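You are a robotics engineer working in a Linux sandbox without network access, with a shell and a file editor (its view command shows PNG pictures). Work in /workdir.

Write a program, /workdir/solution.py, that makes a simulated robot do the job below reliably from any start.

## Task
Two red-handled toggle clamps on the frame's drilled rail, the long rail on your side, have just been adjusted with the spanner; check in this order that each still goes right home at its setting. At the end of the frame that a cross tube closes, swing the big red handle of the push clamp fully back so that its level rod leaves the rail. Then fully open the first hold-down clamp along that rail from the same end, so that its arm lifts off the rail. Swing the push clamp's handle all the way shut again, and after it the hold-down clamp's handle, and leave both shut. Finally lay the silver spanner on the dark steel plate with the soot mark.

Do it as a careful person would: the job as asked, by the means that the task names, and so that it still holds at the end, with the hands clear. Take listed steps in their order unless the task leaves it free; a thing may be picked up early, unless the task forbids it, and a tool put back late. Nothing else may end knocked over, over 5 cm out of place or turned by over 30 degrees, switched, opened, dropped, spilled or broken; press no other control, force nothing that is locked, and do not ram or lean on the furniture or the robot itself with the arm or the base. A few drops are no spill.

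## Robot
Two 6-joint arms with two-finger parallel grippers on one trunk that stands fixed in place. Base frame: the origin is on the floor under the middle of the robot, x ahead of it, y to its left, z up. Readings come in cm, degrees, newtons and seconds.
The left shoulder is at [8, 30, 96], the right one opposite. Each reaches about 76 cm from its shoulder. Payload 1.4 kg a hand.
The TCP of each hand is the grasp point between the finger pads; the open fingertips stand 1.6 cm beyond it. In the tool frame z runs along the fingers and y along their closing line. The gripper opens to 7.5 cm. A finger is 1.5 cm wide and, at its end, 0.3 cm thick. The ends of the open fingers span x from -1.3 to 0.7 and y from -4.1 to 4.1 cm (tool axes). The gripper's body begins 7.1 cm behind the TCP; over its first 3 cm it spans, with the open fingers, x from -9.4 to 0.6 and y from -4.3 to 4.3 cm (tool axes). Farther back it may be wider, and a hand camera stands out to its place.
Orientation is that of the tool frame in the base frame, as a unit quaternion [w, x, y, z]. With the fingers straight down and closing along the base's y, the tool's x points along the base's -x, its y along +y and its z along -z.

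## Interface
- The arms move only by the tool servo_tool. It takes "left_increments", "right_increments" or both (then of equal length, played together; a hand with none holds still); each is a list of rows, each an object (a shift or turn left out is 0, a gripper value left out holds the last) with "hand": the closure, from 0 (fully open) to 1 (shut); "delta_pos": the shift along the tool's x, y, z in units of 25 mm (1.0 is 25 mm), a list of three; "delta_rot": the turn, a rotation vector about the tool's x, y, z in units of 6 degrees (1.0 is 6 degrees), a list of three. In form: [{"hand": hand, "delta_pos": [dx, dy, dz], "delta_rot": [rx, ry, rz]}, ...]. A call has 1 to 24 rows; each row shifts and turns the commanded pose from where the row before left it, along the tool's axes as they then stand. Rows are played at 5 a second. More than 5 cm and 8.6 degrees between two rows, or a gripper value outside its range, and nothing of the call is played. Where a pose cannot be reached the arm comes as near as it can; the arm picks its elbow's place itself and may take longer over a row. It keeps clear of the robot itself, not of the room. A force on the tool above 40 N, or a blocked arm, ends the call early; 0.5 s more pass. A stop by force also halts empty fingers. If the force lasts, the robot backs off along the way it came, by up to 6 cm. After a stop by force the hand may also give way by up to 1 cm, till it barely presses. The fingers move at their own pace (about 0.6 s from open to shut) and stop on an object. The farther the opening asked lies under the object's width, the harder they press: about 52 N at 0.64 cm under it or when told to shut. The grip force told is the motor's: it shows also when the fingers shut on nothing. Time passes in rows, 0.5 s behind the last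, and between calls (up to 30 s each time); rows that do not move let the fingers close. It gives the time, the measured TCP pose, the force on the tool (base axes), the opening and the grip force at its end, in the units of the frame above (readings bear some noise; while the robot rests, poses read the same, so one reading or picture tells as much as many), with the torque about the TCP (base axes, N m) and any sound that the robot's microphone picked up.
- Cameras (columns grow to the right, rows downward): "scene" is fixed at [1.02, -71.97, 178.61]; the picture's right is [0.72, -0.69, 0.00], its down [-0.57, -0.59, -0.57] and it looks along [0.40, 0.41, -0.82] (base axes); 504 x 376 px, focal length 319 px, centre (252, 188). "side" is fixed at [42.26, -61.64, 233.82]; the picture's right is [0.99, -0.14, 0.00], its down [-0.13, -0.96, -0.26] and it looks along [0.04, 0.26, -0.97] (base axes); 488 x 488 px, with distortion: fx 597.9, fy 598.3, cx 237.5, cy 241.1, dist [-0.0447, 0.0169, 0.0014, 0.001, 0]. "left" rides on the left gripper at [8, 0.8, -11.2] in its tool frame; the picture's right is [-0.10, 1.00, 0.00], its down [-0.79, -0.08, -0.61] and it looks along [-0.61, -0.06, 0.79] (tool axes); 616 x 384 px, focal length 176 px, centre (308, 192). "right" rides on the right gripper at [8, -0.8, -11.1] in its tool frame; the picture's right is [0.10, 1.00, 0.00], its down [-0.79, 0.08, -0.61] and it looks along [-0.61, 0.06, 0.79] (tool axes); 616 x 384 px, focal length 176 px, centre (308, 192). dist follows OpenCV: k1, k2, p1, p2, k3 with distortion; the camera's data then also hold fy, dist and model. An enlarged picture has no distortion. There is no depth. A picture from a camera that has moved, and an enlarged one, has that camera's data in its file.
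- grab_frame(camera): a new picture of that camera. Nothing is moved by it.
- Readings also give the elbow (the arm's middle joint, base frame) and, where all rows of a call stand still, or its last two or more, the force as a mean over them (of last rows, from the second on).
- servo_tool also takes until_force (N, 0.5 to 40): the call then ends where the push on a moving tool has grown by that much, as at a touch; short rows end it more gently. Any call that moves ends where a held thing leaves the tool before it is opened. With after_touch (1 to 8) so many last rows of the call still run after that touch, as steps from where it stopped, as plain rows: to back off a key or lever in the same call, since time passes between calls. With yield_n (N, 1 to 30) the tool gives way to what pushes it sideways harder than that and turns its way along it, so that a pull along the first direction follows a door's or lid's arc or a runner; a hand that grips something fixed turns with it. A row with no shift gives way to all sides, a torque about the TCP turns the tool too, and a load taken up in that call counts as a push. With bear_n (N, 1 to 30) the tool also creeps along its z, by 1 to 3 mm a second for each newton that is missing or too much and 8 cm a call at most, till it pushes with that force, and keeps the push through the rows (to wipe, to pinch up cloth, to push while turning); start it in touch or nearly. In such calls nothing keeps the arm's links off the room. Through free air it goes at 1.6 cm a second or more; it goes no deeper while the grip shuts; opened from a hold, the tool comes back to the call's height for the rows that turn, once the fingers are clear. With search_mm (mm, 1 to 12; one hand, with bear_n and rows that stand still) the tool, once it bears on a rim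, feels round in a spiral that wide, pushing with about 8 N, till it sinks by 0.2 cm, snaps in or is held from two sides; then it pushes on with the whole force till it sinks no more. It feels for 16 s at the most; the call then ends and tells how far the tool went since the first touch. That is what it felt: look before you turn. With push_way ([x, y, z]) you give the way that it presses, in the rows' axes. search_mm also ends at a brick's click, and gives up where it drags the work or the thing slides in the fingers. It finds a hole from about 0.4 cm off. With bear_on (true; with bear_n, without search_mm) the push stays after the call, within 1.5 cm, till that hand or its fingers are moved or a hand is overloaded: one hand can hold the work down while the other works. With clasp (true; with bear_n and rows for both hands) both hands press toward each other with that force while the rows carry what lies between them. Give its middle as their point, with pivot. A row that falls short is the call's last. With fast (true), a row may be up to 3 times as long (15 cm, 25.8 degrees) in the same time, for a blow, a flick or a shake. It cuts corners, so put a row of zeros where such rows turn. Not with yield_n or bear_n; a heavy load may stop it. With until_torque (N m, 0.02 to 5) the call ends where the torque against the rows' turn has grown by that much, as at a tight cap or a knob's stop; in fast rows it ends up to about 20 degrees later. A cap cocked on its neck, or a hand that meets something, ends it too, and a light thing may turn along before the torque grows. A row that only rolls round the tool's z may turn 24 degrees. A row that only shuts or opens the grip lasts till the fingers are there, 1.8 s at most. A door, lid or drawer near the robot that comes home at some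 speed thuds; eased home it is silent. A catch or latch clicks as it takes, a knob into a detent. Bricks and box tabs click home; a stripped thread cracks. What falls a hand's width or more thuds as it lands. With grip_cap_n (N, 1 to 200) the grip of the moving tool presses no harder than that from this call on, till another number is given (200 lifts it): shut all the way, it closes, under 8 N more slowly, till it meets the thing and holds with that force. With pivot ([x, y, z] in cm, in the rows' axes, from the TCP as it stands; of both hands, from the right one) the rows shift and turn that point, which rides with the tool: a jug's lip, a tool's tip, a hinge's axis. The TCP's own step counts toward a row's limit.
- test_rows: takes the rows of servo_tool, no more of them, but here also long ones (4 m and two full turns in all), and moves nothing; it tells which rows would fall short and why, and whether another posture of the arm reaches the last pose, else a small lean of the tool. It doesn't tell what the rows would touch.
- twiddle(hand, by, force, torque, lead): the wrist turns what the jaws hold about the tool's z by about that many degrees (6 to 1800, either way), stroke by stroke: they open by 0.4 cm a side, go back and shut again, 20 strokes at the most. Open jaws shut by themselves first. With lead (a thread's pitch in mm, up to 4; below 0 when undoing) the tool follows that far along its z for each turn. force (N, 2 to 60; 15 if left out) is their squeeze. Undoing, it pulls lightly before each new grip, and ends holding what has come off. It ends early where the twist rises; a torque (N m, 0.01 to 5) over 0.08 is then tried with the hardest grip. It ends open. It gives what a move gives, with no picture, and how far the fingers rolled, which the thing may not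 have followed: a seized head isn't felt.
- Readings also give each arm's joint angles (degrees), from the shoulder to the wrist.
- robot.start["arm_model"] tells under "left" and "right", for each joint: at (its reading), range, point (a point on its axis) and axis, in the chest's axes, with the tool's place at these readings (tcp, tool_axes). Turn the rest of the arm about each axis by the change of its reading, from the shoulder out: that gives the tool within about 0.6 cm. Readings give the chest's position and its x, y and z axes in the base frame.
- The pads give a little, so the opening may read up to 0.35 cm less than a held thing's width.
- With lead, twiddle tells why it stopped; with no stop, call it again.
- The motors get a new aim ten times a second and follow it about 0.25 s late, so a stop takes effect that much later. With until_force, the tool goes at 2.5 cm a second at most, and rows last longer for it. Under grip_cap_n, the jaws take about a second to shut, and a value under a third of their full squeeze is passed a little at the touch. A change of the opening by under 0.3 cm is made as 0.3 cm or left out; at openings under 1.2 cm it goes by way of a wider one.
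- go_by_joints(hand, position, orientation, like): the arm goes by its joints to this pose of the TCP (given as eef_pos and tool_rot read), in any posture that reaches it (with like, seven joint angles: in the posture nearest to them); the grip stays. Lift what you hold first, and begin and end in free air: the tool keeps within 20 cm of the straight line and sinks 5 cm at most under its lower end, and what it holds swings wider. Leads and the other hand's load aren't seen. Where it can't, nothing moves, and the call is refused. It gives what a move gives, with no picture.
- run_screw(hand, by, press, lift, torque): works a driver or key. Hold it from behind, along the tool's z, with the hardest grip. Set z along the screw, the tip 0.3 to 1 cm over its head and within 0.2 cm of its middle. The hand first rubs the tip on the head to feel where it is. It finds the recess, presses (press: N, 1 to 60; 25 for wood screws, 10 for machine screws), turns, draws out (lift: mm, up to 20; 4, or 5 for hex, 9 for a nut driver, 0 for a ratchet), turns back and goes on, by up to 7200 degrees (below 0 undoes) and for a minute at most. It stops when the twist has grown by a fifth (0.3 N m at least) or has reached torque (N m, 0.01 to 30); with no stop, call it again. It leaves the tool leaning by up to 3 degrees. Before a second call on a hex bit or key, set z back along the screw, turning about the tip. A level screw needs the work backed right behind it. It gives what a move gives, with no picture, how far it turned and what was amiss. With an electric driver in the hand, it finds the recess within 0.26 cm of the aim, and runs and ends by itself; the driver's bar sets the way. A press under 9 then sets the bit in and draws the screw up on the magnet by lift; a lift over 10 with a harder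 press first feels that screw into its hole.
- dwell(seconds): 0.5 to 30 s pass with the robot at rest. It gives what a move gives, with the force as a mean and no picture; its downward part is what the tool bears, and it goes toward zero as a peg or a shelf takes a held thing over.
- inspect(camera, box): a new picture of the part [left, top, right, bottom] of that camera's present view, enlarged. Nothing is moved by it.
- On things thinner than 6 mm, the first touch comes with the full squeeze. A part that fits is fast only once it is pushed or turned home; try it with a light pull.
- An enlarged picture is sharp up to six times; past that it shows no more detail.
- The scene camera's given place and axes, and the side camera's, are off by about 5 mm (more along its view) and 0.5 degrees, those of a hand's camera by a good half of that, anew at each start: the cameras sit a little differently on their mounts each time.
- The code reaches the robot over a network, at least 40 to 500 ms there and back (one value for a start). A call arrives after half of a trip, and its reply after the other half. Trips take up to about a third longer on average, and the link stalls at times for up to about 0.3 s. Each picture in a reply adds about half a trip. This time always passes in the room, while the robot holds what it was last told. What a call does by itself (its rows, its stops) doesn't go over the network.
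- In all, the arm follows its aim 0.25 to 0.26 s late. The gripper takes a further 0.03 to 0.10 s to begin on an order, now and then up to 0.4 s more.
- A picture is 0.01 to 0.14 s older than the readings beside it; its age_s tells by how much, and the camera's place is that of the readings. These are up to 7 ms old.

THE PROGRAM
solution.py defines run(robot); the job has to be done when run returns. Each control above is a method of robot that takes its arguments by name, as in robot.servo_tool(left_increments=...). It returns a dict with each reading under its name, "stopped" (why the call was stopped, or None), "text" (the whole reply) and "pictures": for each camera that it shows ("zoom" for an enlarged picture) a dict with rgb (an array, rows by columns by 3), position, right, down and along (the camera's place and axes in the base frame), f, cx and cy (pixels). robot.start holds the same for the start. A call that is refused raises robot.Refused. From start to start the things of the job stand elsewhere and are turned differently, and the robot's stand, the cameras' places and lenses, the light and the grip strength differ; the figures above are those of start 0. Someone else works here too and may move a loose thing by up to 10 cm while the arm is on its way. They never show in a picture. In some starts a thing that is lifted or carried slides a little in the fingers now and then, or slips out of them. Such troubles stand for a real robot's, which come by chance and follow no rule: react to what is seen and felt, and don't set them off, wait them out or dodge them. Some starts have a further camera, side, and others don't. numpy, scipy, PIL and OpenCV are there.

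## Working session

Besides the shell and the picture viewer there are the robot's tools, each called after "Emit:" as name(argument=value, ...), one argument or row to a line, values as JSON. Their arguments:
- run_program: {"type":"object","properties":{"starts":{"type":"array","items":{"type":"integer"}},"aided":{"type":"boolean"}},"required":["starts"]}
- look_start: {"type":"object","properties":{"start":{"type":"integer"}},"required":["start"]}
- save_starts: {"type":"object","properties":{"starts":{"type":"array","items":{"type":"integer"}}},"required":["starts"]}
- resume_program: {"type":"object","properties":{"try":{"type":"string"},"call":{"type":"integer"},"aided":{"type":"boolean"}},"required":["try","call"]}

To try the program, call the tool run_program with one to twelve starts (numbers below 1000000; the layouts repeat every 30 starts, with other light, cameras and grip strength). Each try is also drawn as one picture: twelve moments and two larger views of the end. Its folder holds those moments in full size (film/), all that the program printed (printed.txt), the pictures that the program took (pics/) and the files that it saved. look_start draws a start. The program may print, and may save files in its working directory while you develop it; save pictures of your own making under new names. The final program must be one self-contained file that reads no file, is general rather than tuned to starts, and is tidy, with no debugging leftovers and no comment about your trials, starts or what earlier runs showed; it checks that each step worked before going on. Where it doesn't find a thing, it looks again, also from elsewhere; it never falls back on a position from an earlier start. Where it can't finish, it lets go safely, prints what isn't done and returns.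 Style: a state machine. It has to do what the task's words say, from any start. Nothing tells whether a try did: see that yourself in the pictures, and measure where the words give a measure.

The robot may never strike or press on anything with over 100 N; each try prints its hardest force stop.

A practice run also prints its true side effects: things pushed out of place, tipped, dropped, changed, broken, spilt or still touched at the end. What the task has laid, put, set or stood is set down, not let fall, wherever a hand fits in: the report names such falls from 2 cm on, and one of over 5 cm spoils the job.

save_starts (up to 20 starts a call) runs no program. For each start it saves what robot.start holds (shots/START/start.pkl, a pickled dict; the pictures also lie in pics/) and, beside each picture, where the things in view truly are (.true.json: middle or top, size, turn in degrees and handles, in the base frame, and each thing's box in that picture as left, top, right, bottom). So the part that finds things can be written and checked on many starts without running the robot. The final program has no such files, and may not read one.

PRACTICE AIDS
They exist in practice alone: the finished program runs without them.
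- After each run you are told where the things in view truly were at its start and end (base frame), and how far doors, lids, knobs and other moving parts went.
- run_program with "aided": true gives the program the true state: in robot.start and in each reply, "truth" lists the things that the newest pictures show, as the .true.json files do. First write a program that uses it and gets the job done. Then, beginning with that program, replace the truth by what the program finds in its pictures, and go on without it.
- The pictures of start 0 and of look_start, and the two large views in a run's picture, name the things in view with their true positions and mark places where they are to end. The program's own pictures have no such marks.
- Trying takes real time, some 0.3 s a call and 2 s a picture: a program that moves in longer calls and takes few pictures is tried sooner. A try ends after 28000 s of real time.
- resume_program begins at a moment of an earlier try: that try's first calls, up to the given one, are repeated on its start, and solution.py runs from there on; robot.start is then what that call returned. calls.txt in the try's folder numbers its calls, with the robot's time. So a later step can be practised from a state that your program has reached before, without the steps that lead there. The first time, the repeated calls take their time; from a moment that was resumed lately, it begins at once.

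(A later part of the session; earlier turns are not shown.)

```bash
cd /workdir/dev; cat build.sh; cat harness.py; cat src/90_job.py
```

```text
#!/bin/bash
# build.sh [final|dev|noside] [main file]
cd /workdir/dev
main=${2:-src/90_job.py}
if [ "$1" = final ]; then cat src/[0-8]*.py $main > ../solution.py
else (cat src/[0-8]*.py $main; echo; [ "$1" = noside ] && echo NO_SIDE=True || echo NO_SIDE=False; [ "$1" = blind ] && echo BLIND=True || echo BLIND=False; cat harness.py) > ../solution.py; fi
python3 -c "import sys; sys.path.insert(0,'/workdir'); sys.dont_write_bytecode=True; import solution" && wc -l ../solution.py
# ---- dev harness ----
import pickle, time as _t, traceback
np.set_printoptions(precision=2,suppress=True,linewidth=200)
class Spy:
    def __init__(s,robot):
        s._r=robot; s.start=robot.start; s.Refused=robot.Refused; s.T={}; s.n=0; s.log=[]; s.t=0; s.note(robot.start)
    def note(s,r):
        for x in r.get('truth') or []: s.T[x['name']]=x
        s.t=r.get('time_s',s.t)
        if 'right_eef_pos' in r: s.last={k:v for k,v in r.items() if k.startswith(('left','right'))}
    def __getattr__(s,k):
        f=getattr(s._r,k)
        def g(**kw):
            r=f(**kw); s.n+=1; s.note(r)
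            if BLIND and kw.get('camera') in('scene','side'):
                for p in r['pictures'].values(): p['rgb']=np.full_like(p['rgb'],90)
            o=[l[:90] for l in r['text'].split('\n') if 'out of reach' in l or 'sound' in l or 'would' in l]
            if r['stopped'] or o: print(f'  [{s.n}]',r['stopped'],o)
            s.log.append(dict(n=s.n,k=k,kw={a:b for a,b in kw.items() if 'incr' not in a},T={a:s.T.get(a) for a in ('near push clamp','drilled rail near clamp','spanner','wide test plate')},read=s.last,t=s.t,text=r['text'] if r['stopped'] or o else ''))
            return r
        return g
    def ang(s,c): return s.T.get('near push clamp' if c is PUSH else 'drilled rail near clamp',{}).get('now')
SPY=None
def after(owner,name,fn):
    old=getattr(owner,name) if owner else globals()[name]
    def new(*a,**k):
        r=old(*a,**k); fn(r,*a,**k); return r
    if owner: setattr(owner,name,new)
    else: globals()[name]=new
def _ob(r,cell,views,least,target=None):
    if target or VERBOSE: print(f'  [{SPY.n}] obs',views[0].name,' '.join(f'{m:.1f}'.replace('0.','.') for m in r.values()),cell.calibration.state[:3])
after(Cell,'observe',_ob); VERBOSE=False; SHOWN=set()
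def _cal(r,cell,arm):
    if arm not in SHOWN: SHOWN.add(arm); print(f'[{SPY.n}] t{SPY.t:.0f} cal',arm.side,cell.calibration.state[:3],cell.calibration.state[cell.calibration.slots[arm.side]].round(1))
after(Cell,'calibrate',_cal)
after(Cell,'plan_stroke',lambda r,*a:print(f'[{SPY.n}] t{SPY.t:.0f}',r[0].side,r[1].clamp.name,round(r[1].start,1),r[1].end,'h',r[1].heading,'roll',r[1].roll,r[1].pitches))
after(Cell,'take_hold',lambda r,c,arm,s,q:print(f'  [{SPY.n}] hold',r,arm.opening,SPY.last[arm.side+'_grasp_force'],'true',SPY.ang(s.clamp)))
after(None,'read_angle',lambda r,v,j,k,c:print(f'  [{SPY.n}] angle {v.name} {r[0]:.1f}+-{r[1]**.5:.1f} m {r[2]:.2f} true',SPY.ang(c)))
def traced(name):
    old=globals()[name]
    def new(arm,s,*a):
        n=len(SPY.log); r=old(arm,s,*a); k='near push clamp' if s.clamp is PUSH else 'drilled rail near clamp'
        print(' ',name,' '.join(f"{(e['T'][k] or {}).get('now',0):.0f}/{e['read'][arm.side+'_grip_width']:.1f}" for e in SPY.log[n:])); return r
    globals()[name]=new
traced('swing'); traced('lever_over')
_run=run
def run(robot):
    global SPY
    SPY=Spy(robot)
    if NO_SIDE: robot.start['pictures'].pop('side',None)
    t=_t.process_time()
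    try: _run(SPY)
    except Exception: traceback.print_exc(file=__import__('sys').stdout)
    print('END calls',SPY.n,'time',SPY.t,'cpu',round(_t.process_time()-t))
    pickle.dump(SPY.log,open('log.pkl','wb')); print(' '*2500)
def _tp(shape):
    t=SPY.T.get('spanner' if shape is SPANNER else 'wide test plate')
    return (t['centre'],t['yaw'],t.get('tilt')) if t else ''
after(None,'find_shape',lambda r,v,sh,*a,**k:print(f'  [{SPY.n}] find {sh.name} {v.name} {r[0]:.2f}',origin(r[1])[:2].round(1),round(float(bearing(r[1][:3,0]))),_tp(sh)))
def _nt(t,pl,sp):
    g=t.grip; print(f'[{SPY.n}] t{SPY.t:.0f} transfer c{t.cost:.2f} lean',np.degrees(np.arccos(-g[2,2])).round(),'off',origin(g@shift(.2,0,1.6))[0].round(1),'skew',wrap(bearing(t.way[0][:3,0])-bearing(sp[:3,0])).round(),'to',origin(t.way[-1]).round(1),bearing(t.way[-1][:3,0]).round())
after(TransferPlanner,'next_transfer',_nt)
def _st(tag):
    def f(r,job):
        a=job.arm; print(f'[{SPY.n}] {tag}>{r.name}',origin(a.pose@shift(.2,0,1.6)).round(1),'w',a.opening,_tp(SPANNER))
    return f
for _n in ('pick_up','carry','set_down'): after(Job,_n,_st(_n))
after(Arm,'touch_down',lambda r,a,p:print(f'  [{SPY.n}] touch',origin(a.pose-p).round(1),[e['read'][a.side+'_eef_pos'][2] for e in SPY.log[-5:]],_tp(SPANNER)))
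# ---------------------------------------------------------------------------------------------
# The job
# ---------------------------------------------------------------------------------------------

class State(Enum):
    RAISE_ARMS = 'raising the arms'
    FIND_JIG = 'finding the clamps'
    CALIBRATE = 'calibrating the cameras'
    OPEN_PUSH = 'opening the push clamp'
    OPEN_HOLD = 'opening the hold-down clamp'
    SHUT_PUSH = 'shutting the push clamp'
    SHUT_HOLD = 'shutting the hold-down clamp'
    CHECK_HANDLE = 'looking where the handle stands'
    SURVEY_BENCH = 'finding the spanner and the plate'
    PICK_UP = 'picking up the spanner'
    CARRY = 'carrying the spanner'
    SET_DOWN = 'laying the spanner on the plate'
    LET_GO = 'letting go of the spanner'
    RETIRE = 'taking the hands away'
    GIVE_UP = 'giving up'
    DONE = 'done'


# For each handle move: the clamp, the angle that it is to reach and the state that follows then.
HANDLE_MOVES = {State.OPEN_PUSH: (PUSH, PUSH.travel, State.OPEN_HOLD),
                State.OPEN_HOLD: (HOLD, HOLD.travel, State.SHUT_PUSH),
                State.SHUT_PUSH: (PUSH, 0, State.SHUT_HOLD),
                State.SHUT_HOLD: (HOLD, 0, State.SURVEY_BENCH)}
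AFTER_SETBACK = {**dict.fromkeys(HANDLE_MOVES, State.CHECK_HANDLE), State.PICK_UP: State.LET_GO}
STEPS = (*HANDLE_MOVES, State.SET_DOWN, State.RETIRE)
MOST_VISITS = 9
AHEAD = np.linspace((60, -35, 95), (60, 35, 95), 5)
SHANK_WIDTHS = 1.1, 2.6
SPANNER_OPENING = 4.5
SPANNER_WEIGHT = 1.2  # N


class Job:
    """Each state's method returns the next state. A setback leads to the same state, but see AFTER_SETBACK."""

    def __init__(self, robot):
        self.robot, self.cell = robot, Cell(robot)
        self.state, self.visits, self.finished = State.RAISE_ARMS, Counter(), set()
        self.move, self.stalled = None, False
        self.arm = self.spanner = self.plate = self.transfer = None
        self.on_plate, self.failed = False, []

    def run(self):
        while self.state is not State.DONE:
            self.visits[self.state] += 1
            if self.visits[self.state] > MOST_VISITS:
                self.state = State.GIVE_UP
            action = self.move_handle if self.state in HANDLE_MOVES else getattr(self, self.state.name.lower())
            try:
                self.state = action()
            except (Setback, self.robot.Refused) as trouble:
                print(f'While {self.state.value}: {trouble}')
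                self.state = AFTER_SETBACK.get(self.state, self.state)

    def raise_arms(self):
        """A hand may begin right beside a handle, so a first look at the jig comes before any move."""
        self.cell.find_jig([self.cell.whole_view(name) for name in self.cell.cameras])
        for arm in self.cell.arms:
            self.cell.lift(arm)
        for arm in self.cell.arms:
            self.cell.rest(arm, AHEAD, always=True)
        return State.FIND_JIG

    def find_jig(self):
        """At each further look the arms swing aside and their cameras help."""
        cell, again = self.cell, self.visits[State.FIND_JIG] - 1
        views = []
        for arm in cell.arms if again else ():
            yaw = (0, 60, 30, -20)[again % 4] * arm.outward
            cell.travel(arm, arm.model.forward(np.array([yaw, -25, 95, 70, 0, 0])))
            views.append(cell.whole_view(arm.side))
        if not cell.find_jig([cell.whole_view(name) for name in cell.cameras] + views):
            raise Setback('no pattern of red grips is in sight')
        bench = origin(cell.jig @ shift(*SIDE_BENCH, BENCH))
        self.arm = min(cell.arms, key=lambda arm: norm(arm.model.base - bench))
        return State.CALIBRATE

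    def calibrate(self):
        self.cell.engage(self.arm)
        self.cell.note_shut_clamps()
        return State.OPEN_PUSH

    def move_handle(self):
        self.move, self.stalled, self.visits[State.CHECK_HANDLE] = self.state, False, 0
        clamp, goal, _ = HANDLE_MOVES[self.move]
        self.stalled = self.cell.work(clamp, goal)
        return State.CHECK_HANDLE

    def check_handle(self):
        """An open handle, which is harder to measure, may read a little short if it was felt to meet its stop."""
        clamp, goal, following = HANDLE_MOVES[self.move]
        slack = 2.5 if goal == 0 else 1.5 * self.visits[self.move] if self.stalled else 1
        if abs(self.cell.measure(clamp) - goal) > slack:
            return self.move
        self.finished.add(self.move)
        return following

    def survey_bench(self):
        """Plans the spanner's next move, or finds that it lies well on the plate. It is put straight once at most."""
        self.cell.engage(self.arm)
        self.plate = self.cell.locate(self.arm, PLATE, self.plate)
        self.spanner = self.cell.locate(self.arm, SPANNER, self.spanner)
        along, across, _ = origin(np.linalg.inv(self.plate) @ self.spanner)
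        off_middle = np.hypot(along / 3, across / 2)
        if off_middle < (1.5 if self.on_plate else 1):
            self.finished.add(State.SET_DOWN)
            return State.RETIRE
        self.on_plate = off_middle < 1.5
        self.transfer = TransferPlanner(self.cell.room(self.arm), self.plate, self.failed).next_transfer(self.spanner)
        return State.PICK_UP

    def still_there(self, shape, pose):
        """Whether the hand's camera, as it stands, shows the thing where it was found."""
        score, _ = find_shape(self.cell.whole_view(self.arm.side), shape, pose, (1, 1), yaws=(-3, 0, 3))
        return score > 0.6 * GOOD_MATCH

    def pick_up(self):
        arm, way = self.arm, self.transfer.way @ self.transfer.grip
        self.failed.append(way[0])
        arm.set_fingers(SPANNER_OPENING)
        self.cell.travel(arm, shift(z=HOVER_HEIGHT) @ way[0])
        if not self.still_there(SPANNER, self.spanner):
            return State.SURVEY_BENCH
        arm.touch_down(way[0])
        arm.set_fingers(0)
        if not SHANK_WIDTHS[0] < arm.opening < SHANK_WIDTHS[1]:
            raise Setback("the fingers missed the spanner's shank")
        self.failed.pop()
        return State.CARRY

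    def carry(self):
        """If the hand is stopped on its way, the spanner is put down where it is."""
        arm, way = self.arm, self.transfer.way @ self.transfer.grip
        self.spanner = self.transfer.way[-1]
        if not arm.play([arm.model.pushing(pose, (0, 0, SPANNER_WEIGHT)) for pose in way[1:-1]], pace=1.5):
            held = arm.pose @ np.linalg.inv(self.transfer.grip)
            self.spanner = shift(*origin(held)[:2], BENCH) @ turn(Z, bearing(held[:3, X]))
        return State.SET_DOWN if arm.opening > 0.3 else State.LET_GO

    def set_down(self):
        self.arm.touch_down(self.spanner @ self.transfer.grip)
        return State.LET_GO

    def let_go(self):
        arm = self.arm
        arm.relax()
        arm.set_fingers(SPANNER_OPENING)
        arm.move([shift(z=1.5) @ arm.pose, shift(z=3) @ arm.pose @ shift(z=-3)], pace=1.2)
        return State.SURVEY_BENCH

    def retire(self):
        for arm in self.cell.arms:
            self.cell.rest(arm, AHEAD, always=True)
        print('Both clamps were opened fully and are shut again; the spanner lies on the plate.')
        return State.DONE

    def give_up(self):
        for arm in self.cell.arms:
            with suppress(Setback, self.robot.Refused):
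                arm.set_fingers(SPANNER_OPENING)
                self.cell.rest(arm, AHEAD, always=True)
        print('Not done:', '; '.join(step.value for step in STEPS if step not in self.finished))
        return State.DONE


def run(robot):
    Job(robot).run()
```

```bash
cd /workdir/dev; cat src/70_cell.py src/65_transfer.py
```

```text
# ---------------------------------------------------------------------------------------------
# The robot in its work cell
# ---------------------------------------------------------------------------------------------

REST_POSTURES = np.array([(yaw, *shape, 0, 0) for yaw in range(-90, 91, 15)
                          for shape in ((-35, 110, 45), (-60, 150, 5))], float)
LOOKING_POSTURES = np.random.default_rng(0).uniform((-80, -55, 30, -75, -75, -108), (80, 85, 160, 80, 75, 108),
                                                    (40000, 6))


class Cell:
    """The robot together with what it knows of the jig."""

    def __init__(self, robot):
        self.robot = robot
        self.arms = [Arm(robot, 'right'), Arm(robot, 'left')]
        self.cameras = {name: View(name, picture) for name, picture in robot.start['pictures'].items()
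                        if name not in ('right', 'left')}
        self.calibration = self.worker = None
        self.calibrated = set()
        self.angles = dict.fromkeys(CLAMPS, 0.0)
        self.shut_sights = {}
        self.eyes = defaultdict(list)
        self.efforts, self.uses = Counter(), Counter()

    @property
    def jig(self):
        return self.calibration and self.calibration.jig()

    # Getting about

    def room(self, arm, angles=None, alone=False):
        balls = [other.model.balls(other.q) for other in self.arms if other is not arm and not alone]
        if self.calibration:
            handles = np.concatenate([clamp.balls((angles or self.angles)[clamp]) for clamp in CLAMPS[:4]])
            balls.append(np.c_[carry(self.jig, handles[:, :3]), handles[:, 3]])
        return Room(arm.model, self.jig, np.concatenate(balls))

    def travel(self, arm, pose):
        way = self.room(arm).route(arm.q, arm.model.inverse(pose)[0])
        arm.move(arm.model.forward(np.r_[way, way[-1:]]))

    def lift(self, arm):
        """Takes the hand up to the clamps' height, after a step aside that frees it from whatever is near."""
        arm.set_fingers(2)
        steps = np.array([length * about(Z, way)[:, X] for length, way in product((0, 4, 8), range(0, 360, 20))])
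        rise = (0, 0, max(99 - arm.pose[2, 3], 0))
        ways = pose_of(np.r_[np.linspace(steps / 5, steps, 5), np.linspace(steps, steps + rise, 6)]) @ arm.pose
        costs = self.room(arm).strain(ways, spare=5).mean(0) + norm(steps) / 100
        if not any(arm.play(ways[:, choice]) for choice in np.argsort(costs)[:5]):
            raise Setback(f'the {arm.side} hand does not come free')

    def rest(self, arm, points, always=False):
        """Folds the arm up where it hides the points least, unless it is out of the cameras' way as it is."""
        def openness(q):
            lines = [np.linspace(points, origin(camera.pose), 50).reshape(-1, 3) for camera in self.cameras.values()]
            gaps = [np.clip(ball_distance(line, arm.model.balls(q)).min(-1), -5, 5) for line in lines]
            return sum(gap * (1 if name == 'scene' else 0.2) for name, gap in zip(self.cameras, gaps))

        if always or openness(arm.q) < 3:
            poses = arm.model.forward(REST_POSTURES)
            costs = (20 * self.room(arm).strain(poses) - openness(REST_POSTURES) + norm(REST_POSTURES - arm.q) / 100
                     + (arm.outward * REST_POSTURES[:, 0] < 0))
            self.travel(arm, poses[costs.argmin()])

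    def engage(self, arm):
        """Makes the arm ready for work, with the other one folded away to its own side."""
        for other in self.arms:
            if other is not arm and (other.outward * other.q[0] < 20 or other.q[1] > -20):
                self.travel(other, other.model.forward(np.r_[30 * other.outward, REST_POSTURES[0, 1:]]))
        if arm not in self.calibrated:
            self.calibrate(arm)
        self.worker = arm

    def viewpoints(self, arm, points):
        """For each of LOOKING_POSTURES, the hand camera's place and which of the points it shows."""
        cameras, view = arm.model.forward(LOOKING_POSTURES) @ arm.camera, arm.first_view
        seen = carry(np.linalg.inv(cameras), points)
        inside = view.holds(view.lens(seen * [1.25, 1.25, 1])) & view.shows(view.lens(seen) + [0, 0.08 * view.f])
        return origin(cameras), inside & (seen[..., 2] > 8)

    def take_viewpoint(self, arm, merits):
        postures = LOOKING_POSTURES[np.argsort(-merits)[:500]]
        postures = postures[self.room(arm).clearance(postures) > 5]
        if not len(postures):
            raise Setback(f'the {arm.side} hand has no place to look from')
        self.travel(arm, arm.model.forward(postures[0]))

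    def staleness(self, eyes, thing):
        """For each place, how often the thing has been looked at from near there."""
        return sum(norm(eyes - eye) < 12 for eye in self.eyes[thing][-4:])

    def peer(self, arm, points, thing):
        """A view from close over the points, from a fresh place."""
        eyes, shown = self.viewpoints(arm, points)
        lines = eyes - points.mean(0)
        self.take_viewpoint(arm, 5 * shown.mean(1) + 3 * lines[:, 2] / norm(lines) - np.abs(norm(lines) - 26) / 20
                            - norm(LOOKING_POSTURES - arm.q) / 400 - self.staleness(eyes, thing))
        view = self.whole_view(arm.side)
        self.eyes[thing].append(origin(view.pose))
        return view

    # Taking pictures

    def view_of(self, name, picture):
        view = View(name, picture, next((arm.joints for arm in self.arms if arm.side == name), None))
        if self.calibration:
            view.pose = self.calibration.camera(view)
        return view

    def whole_view(self, name):
        """A new picture; a fixed camera's is taken as an enlargement, which has no distortion."""
        if name not in self.cameras:
            return self.view_of(name, self.robot.grab_frame(camera=name)['pictures'][name])
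        box = [0, 0, *self.cameras[name].size.tolist()]
        return self.view_of(name, self.robot.inspect(camera=name, box=box)['pictures']['zoom'])

    def enlarge(self, view, points):
        """A sharp view of the part of a camera's view that holds the points; none if it holds none."""
        pixels = view.project(points)
        if not view.holds(pixels).any():
            return []
        low, high = np.maximum(pixels.min(0) - 15, 0), np.minimum(pixels.max(0) + 15, view.size)
        reply = self.robot.inspect(camera=view.name, box=[int(n) for n in (*low, *high)])
        return [self.view_of(view.name, reply['pictures']['zoom'])]

    def grip_points(self, clamp, angles=None):
        """Points of the clamp's grip at these angles, or all along its travel."""
        angles = np.linspace(0, clamp.travel, 5) if angles is None else np.atleast_1d(angles)
        return carry(self.jig, clamp.vertices(angles)[:, [0, 3, 24, 27, 36]].reshape(-1, 3))

    # Learning where things are

    def observe(self, views, least, target=None):
        matches = self.calibration.observe(views, self.angles, least, target)
        for arm in self.arms:
            arm.model.offsets = self.calibration.offsets(arm.side)
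        return matches

    def find_jig(self, views):
        """Starts the calibration from the guess at the jig that matches most grips in the views."""
        best = 1.4
        for jig in [jig for view in views for jig in guess_jig(view)]:
            calibration = Calibration(jig, self.cameras, {arm.side: arm.model for arm in self.arms})
            score = sum(sum(calibration.observe([view], self.angles, 1.4).values()) for view in views)
            if score > best:
                best, self.calibration = score, calibration
        return self.calibration is not None

    def calibrate(self, arm):
        """Looks at the grips from postures that differ much, to learn the arm's offsets."""
        grips = np.array([self.grip_points(clamp, angle).mean(0) for clamp, angle in self.angles.items()])
        eyes, shown = self.viewpoints(arm, grips)
        ranges = np.where(shown, norm(grips - eyes[:, None]), np.inf)
        fitting = ((ranges < 65).sum(1) >= 4) & (ranges.min(1) < 28) & (eyes[:, 2] > grips[:, 2].max() + 6)
        novelty, good = 1 / (1 + norm(LOOKING_POSTURES - arm.q)) + shown.sum(1), 0
        arm.set_fingers(2)
        for look in range(14):
            self.take_viewpoint(arm, fitting * novelty)
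            view = self.whole_view(arm.side)
            good += any(self.observe([view], 2).values())
            if good == 8:
                break
            apart = norm((LOOKING_POSTURES - arm.q) * [2, 1, 1, 1, 1, 0.7])
            novelty = np.minimum(novelty, apart) if look else apart
        if good < 4:
            raise Setback(f"the {arm.side} hand's camera does not show the clamps where they should be")
        self.calibrated.add(arm)

    def note_shut_clamps(self):
        """Notes how each fixed camera sees the shut handles; later angles are measured from that."""
        for arm in self.arms:
            self.rest(arm, np.r_[self.grip_points(PUSH, 0), self.grip_points(HOLD, 0)])
        for camera, clamp in product(self.cameras.values(), (PUSH, HOLD)):
            for view in self.enlarge(camera, self.grip_points(clamp)):
                self.observe([view], 0.6, clamp)
                sight, covariance, _ = self.calibration.expect(view)
                covariance = block_diag(covariance, 0) + np.diag([0.1, 0.1, 0, 0, 0, 0, 0.01])
                fit = fit_grips([view], sight, covariance, {clamp: 0}, None)
                if fit.matches[clamp] > 0.5:
                    self.shut_sights[view.name, clamp] = motion(fit.change) @ sight

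    def look_from_the_side(self, arm, clamp):
        """Reads the handle's angle with the hand's camera, from along the line of its hinge."""
        points = self.grip_points(clamp)
        eyes, shown = self.viewpoints(arm, points)
        lines = eyes - points.mean(0)
        self.take_viewpoint(arm, 5 * shown.mean(1) + 3 * np.abs(lines @ self.jig[:3, Y]) / norm(lines)
                            - np.abs(norm(lines) - 20) / 20 - self.staleness(eyes, clamp))
        whole = self.whole_view(arm.side)
        self.eyes[clamp].append(origin(whole.pose))
        return [read_angle(view, *self.calibration.expect(view)[:2], clamp) for view in self.enlarge(whole, points)]

    def measure(self, clamp):
        """Looks how far the handle is open: with the fixed cameras, and with a hand's if they leave doubt."""
        for arm in self.arms:
            with suppress(Setback):
                self.rest(arm, self.grip_points(clamp, self.angles[clamp]))
        steady = np.diag(np.repeat((0.03, 0.005), 3) ** 2)
        readings = [read_angle(view, self.shut_sights[name, clamp], steady, clamp)
                    for name, camera in self.cameras.items() if (name, clamp) in self.shut_sights
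                    for view in self.enlarge(camera, self.grip_points(clamp))]
        for _ in range(3):
            if not any(match > 0.6 and variance < 4 for _, variance, match in readings):
                readings += self.look_from_the_side(self.worker, clamp)
        angles, variances, matches = np.reshape(readings, (-1, 3)).T
        if not any(matches > 0.45):
            raise Setback(f"the {clamp.name}'s handle is not in sight")
        trusted = matches > max(0.45, matches.max() - 0.25)
        self.angles[clamp] = float(np.clip(np.average(angles, weights=trusted / variances), 0, clamp.travel))
        return self.angles[clamp]

    def bench_guesses(self, arm, shape, hint):
        """Where to look for a thing: where it was last, where the fixed cameras show it, then all along the bench."""
        if hint is not None:
            yield hint
        middle = self.jig @ shift(*SIDE_BENCH, BENCH)
        stations = middle @ shift(SIDE_BENCH_REACH[0] * np.array([0, -0.6, 0.6]))
        self.rest(arm, origin(stations))
        found = [find_shape(view, shape, middle, SIDE_BENCH_REACH) for camera in self.cameras.values()
                 for view in self.enlarge(camera, patch(middle, np.add(SIDE_BENCH_REACH, 4)))]
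        yield from (pose for _, pose in sorted(found, key=lambda match: -match[0]))
        yield from np.r_[stations, stations]

    def locate(self, arm, shape, hint=None):
        """The thing's pose on the bench, as the hand's camera sees it from close above."""
        self.eyes[shape].clear()
        for guess in self.bench_guesses(arm, shape, hint):
            for _ in range(2):
                middle = pose_of(origin(guess), self.jig[:3, :3])
                whole = self.peer(arm, patch(middle, (10, 10)), shape)
                view, = self.enlarge(whole, patch(middle, (16, 16))) or [whole]
                score, guess = find_shape(view, shape, middle, (13, 13))
                expected = hint is not None and norm(gap(guess, hint) / np.repeat((3, 15), 3)) < 1
                if score < GOOD_MATCH * (0.8 if expected else 1):
                    break
                if norm(origin(guess - middle)) < 5:
                    return guess
        raise Setback(f'the {shape.name} is not in sight')

    # Working a clamp

    def plan_stroke(self, clamp, start, end, stiff):
        """The easiest arm and stroke. A kind of stroke that had to be repeated gives way to others."""
        strokes, awkward = zip(*possible_strokes(clamp, start, end, stiff))
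        angles = np.linspace(start, max(end, 0), 6)
        tools = self.jig @ np.array([stroke.tool(angles) for stroke in strokes])
        costs = []
        for arm in self.arms:
            rooms = [self.room(arm, {**self.angles, clamp: angle}, alone=True) for angle in angles]
            strains = [room.strain(tools[:, i], touching=True) for i, room in enumerate(rooms)]
            strains += [rooms[i].strain(tools[:, i] @ shift(z=-STAND_OFF), touching=True) for i in (0, -1)]
            worst = np.max(strains, 0)
            repeats = np.array([max(self.uses[arm, stroke.kind()] - 1, 0) for stroke in strokes])
            cost = worst + np.mean(strains, 0) + awkward + 0.2 * repeats + 0.4 * (arm not in self.calibrated)
            costs.append(np.where(worst < 1.3, cost, np.inf))
        side, choice = np.unravel_index(np.argmin(costs), np.shape(costs))
        if np.isinf(costs[side][choice]):
            raise Setback(f"neither hand reaches the {clamp.name}'s handle")
        return self.arms[side], strokes[choice]

    def approach(self, arm, stroke):
        """Brings the open fingers before the grip and takes a last look at it."""
        arm.set_fingers(stroke.width() + FINGER_PLAY)
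        self.travel(arm, self.jig @ stroke.tool(stroke.start) @ shift(z=-STAND_OFF))
        view = self.whole_view(arm.side)
        self.observe([view] + self.enlarge(view, self.grip_points(stroke.clamp, stroke.start)), 0.6, stroke.clamp)

    def take_hold(self, arm, stroke, squeeze):
        """Shuts the fingers round the grip; tells whether they hold something of its width."""
        tool = self.jig @ stroke.tool(stroke.start)
        arm.settle(tool @ shift(z=-STAND_OFF + 1), within=0.4)
        arm.settle(tool)
        arm.set_fingers(0, squeeze)
        return -0.4 < arm.opening - stroke.width() < (0.3 if stroke.roll else 0.6)

    def work(self, clamp, goal):
        """Moves the handle toward the goal with one hold on it; tells whether it was pushed till it stood."""
        start, brink = self.angles[clamp], clamp.stiff
        stiff = brink > 0 and start < (brink - 2 if goal else brink + 9)
        effort = min(self.efforts[clamp, goal, stiff], 3)
        end = goal if not stiff else brink + 11 + 2 * effort if goal else -10 - 2 * effort
        arm, stroke = self.plan_stroke(clamp, start, end, stiff)
        self.engage(arm)
        self.uses[arm, stroke.kind()] += 1
        self.approach(arm, stroke)
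        try:
            if not self.take_hold(arm, stroke, 200 if stiff else 32 + 6 * effort):
                raise Setback(f"the fingers missed the {clamp.name}'s grip")
            self.efforts[clamp, goal, stiff] += 1
            if stiff:
                lever_over(arm, stroke, self.jig, 7 + 2 * effort)
            return not stiff and swing(arm, stroke, self.jig, clamp.force + effort)
        finally:
            arm.relax()
            self.angles[clamp] = stroke.angle_at(origin(np.linalg.inv(self.jig) @ arm.pose))
            arm.set_fingers(stroke.width() + FINGER_PLAY)
            arm.move([arm.pose @ shift(z=-STAND_OFF)], pace=1.5)


# ---------------------------------------------------------------------------------------------
# Moving the spanner
# ---------------------------------------------------------------------------------------------

PLATE_THICKNESS = 0.4
CARRY_HEIGHT = 3.0
HOVER_HEIGHT = 6.0
SPANNER_SPINE = np.linspace((-9.2, 0, 0.5), (9.2, 0, 0.5), 7)


@dataclass
class Transfer:
    """A grip on the spanner (the tool's pose in its frame) and the spanner's poses on its way."""
    grip: np.ndarray
    way: np.ndarray
    cost: float


def spanner_grips():
    """Grips across the shank, how the spanner turns into each as the fingers shut, and how awkward each is.

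    Leaning the hand, gripping off the middle and coming at the shank askew all add reach.
    """
    leans, offsets = (-25, -12, 0, 12, 22, 30, 36, 42), (-5, -3, 0, 2, 4, 5.5)
    end, lean, behind, skew = np.array(list(product((0, 180), leans, offsets, (-22, 0, 22)))).T
    places = turn(Z, end) @ shift(-behind)
    return (places @ turn(Y, 180 - lean) @ shift(-0.2, 0, -1.6), places @ turn(Z, skew) @ np.linalg.inv(places),
            (lean / 70) ** 2 + (behind / 8) ** 2 + (skew / 35) ** 2)


def crowding(room, poses):
    """Like Room.strain, for the spanner itself."""
    points = carry(poses, SPANNER_SPINE)
    free = np.minimum(room.distance(points), box_distance(points, ROBOT_BOXES)).min(-1)
    return np.clip(1 - (free - 1) / 3, 0, 2) ** 2


def carrying_way(room, grip, start, end):
    """The cost and poses of a low way that stays over the bench and clear of what lies on it.

    A spanner that reaches under the robot's chest is drawn out before it is lifted.
    """
    to_jig = np.linalg.inv(room.jig)
    first, last = (np.r_[origin(pose), bearing(pose[:3, X])] for pose in to_jig @ [start, end])
    twist, high = wrap(last[3] - first[3]), BENCH + CARRY_HEIGHT
    covered = box_distance(carry(start, SPANNER_SPINE), ROBOT_BOXES).min() < 3
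    ways, costs = [], []
    for turned, share, ahead, inward, drawn in product((twist, twist - np.copysign(360, twist)), (0, 0.5, 1),
                                                       (0.2, 0.5, 0.8), (5, 9, 13), (0, 5)):
        via = np.array([first[0] + ahead * (last[0] - first[0]), BENCH_EDGE - inward, high, first[3] + share * turned])
        out = first[:2] + drawn * (via - first)[:2] / norm((via - first)[:2])
        lifted = (*out, first[2] + 0.3, first[3]) if covered else (*first[:2], high, first[3])
        corners = [(*out, high, first[3]), via, (*last[:2], high, first[3] + turned)]
        x, y, z, yaw = np.concatenate([[lifted], *np.linspace(corners[:2], corners[1:], 10, axis=1)]).T
        ways.append(room.jig @ shift(x, y, z) @ turn(Z, yaw))
        costs.append(np.hypot(np.diff(x), np.diff(y)).sum() / 150 + drawn / 15 + abs(inward - 9) / 100)
    ways = np.array(ways)
    crowded = crowding(room, ways[:, 1:])
    costs = costs + room.strain(ways @ grip, touching=True).max(1) + crowded.max(1) + crowded.mean(1)
    return costs.min(), np.r_[[start], ways[costs.argmin()], [end]]


class TransferPlanner:
    """Plans how the spanner gets to the plate. It shuns tool poses like those with which a pick-up failed."""

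    def __init__(self, room, plate, failed):
        self.room, self.plate, self.failed = room, plate, failed

    def strain(self, poses, height):
        return self.room.strain(np.array([poses, shift(z=height) @ poses]), touching=True).max(0)

    def onto(self, spanner, targets, drawbacks):
        """The best way to bring the spanner to one of the target poses with a single grip, if there is one."""
        grips, turns, costs = spanner_grips()
        starts = spanner @ turns
        picking = self.strain(starts @ grips, HOVER_HEIGHT)
        costs = costs + picking + np.maximum(crowding(self.room, starts) - crowding(self.room, spanner), 0)
        for pose in self.failed:
            costs += 0.7 * (norm(origin((starts @ grips - pose) @ shift(-4, 0, -10))) < 3)
        drawbacks, options = drawbacks + crowding(self.room, targets), []
        for start, grip, cost in compress(zip(starts, grips, costs), picking < 1):
            placing = self.strain(targets @ grip, CARRY_HEIGHT)
            twists = np.abs(wrap(bearing(targets[:, :3, X]) - bearing(start[:3, X])))
            totals = np.where(placing < 1, cost + placing + drawbacks + twists / 900, np.inf)
            options.append((totals.min(), grip, start, targets[totals.argmin()]))
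        best = None
        for cost, grip, start, target in sorted(options, key=lambda option: option[0])[:25]:
            if cost >= (best.cost - 0.1 if best else np.inf):
                break
            detour, way = carrying_way(self.room, grip, start, target)
            if self.room.strain(way @ grip, touching=True).max() < 1 and (not best or cost + detour / 2 < best.cost):
                best = Transfer(grip, way, cost + detour / 2)
        return best

    def onto_plate(self, spanner):
        """A transfer to the plate's middle, lengthwise if it can be; a far plate may be met a little short."""
        short, yaw = np.array(list(product((0, 1, 2), range(0, 360, 10)))).T
        back = (self.room.model.base - origin(self.plate)) * [1, 1, 0]
        targets = pose_of(short[:, None] * back / norm(back)) @ self.plate @ shift(z=PLATE_THICKNESS) @ turn(Z, yaw)
        return self.onto(spanner, targets, (short / 2.2) ** 2 + 0.2 * np.sin(np.radians(yaw)) ** 2)

    def onto_open_bench(self, spanner):
        """A transfer to where the hand has room for another grip, with the spanner pointing away from the arm."""
        along, inward, yaw = np.array(list(product(range(-36, 9, 3), (7, 10, 13), range(0, 360, 20)))).T
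        targets = self.room.jig @ shift(along, BENCH_EDGE - inward, BENCH) @ turn(Z, yaw)
        reach = origin(targets) - self.room.model.base
        drawbacks = (((norm(reach[:, :2]) - 48) / 12) ** 2 + 2 * (norm(origin(targets - self.plate)) < 19)
                     + 2 * np.sin(np.radians(bearing(targets[:, :3, X]) - bearing(reach))) ** 2)
        best = np.argsort(drawbacks)[:200]
        return self.onto(spanner, targets[best], drawbacks[best])

    def next_transfer(self, spanner):
        """Straight to the plate, unless that is so strained that changing grip on the way is easier."""
        direct = self.onto_plate(spanner)
        if direct and direct.cost < 1:
            return direct
        first = self.onto_open_bench(spanner)
        second = first and self.onto_plate(first.way[-1])
        if second and (not direct or max(first.cost, second.cost) + 0.5 < direct.cost):
            return first
        if not direct:
            raise Setback('the hand cannot bring the spanner to the plate')
        return direct
```

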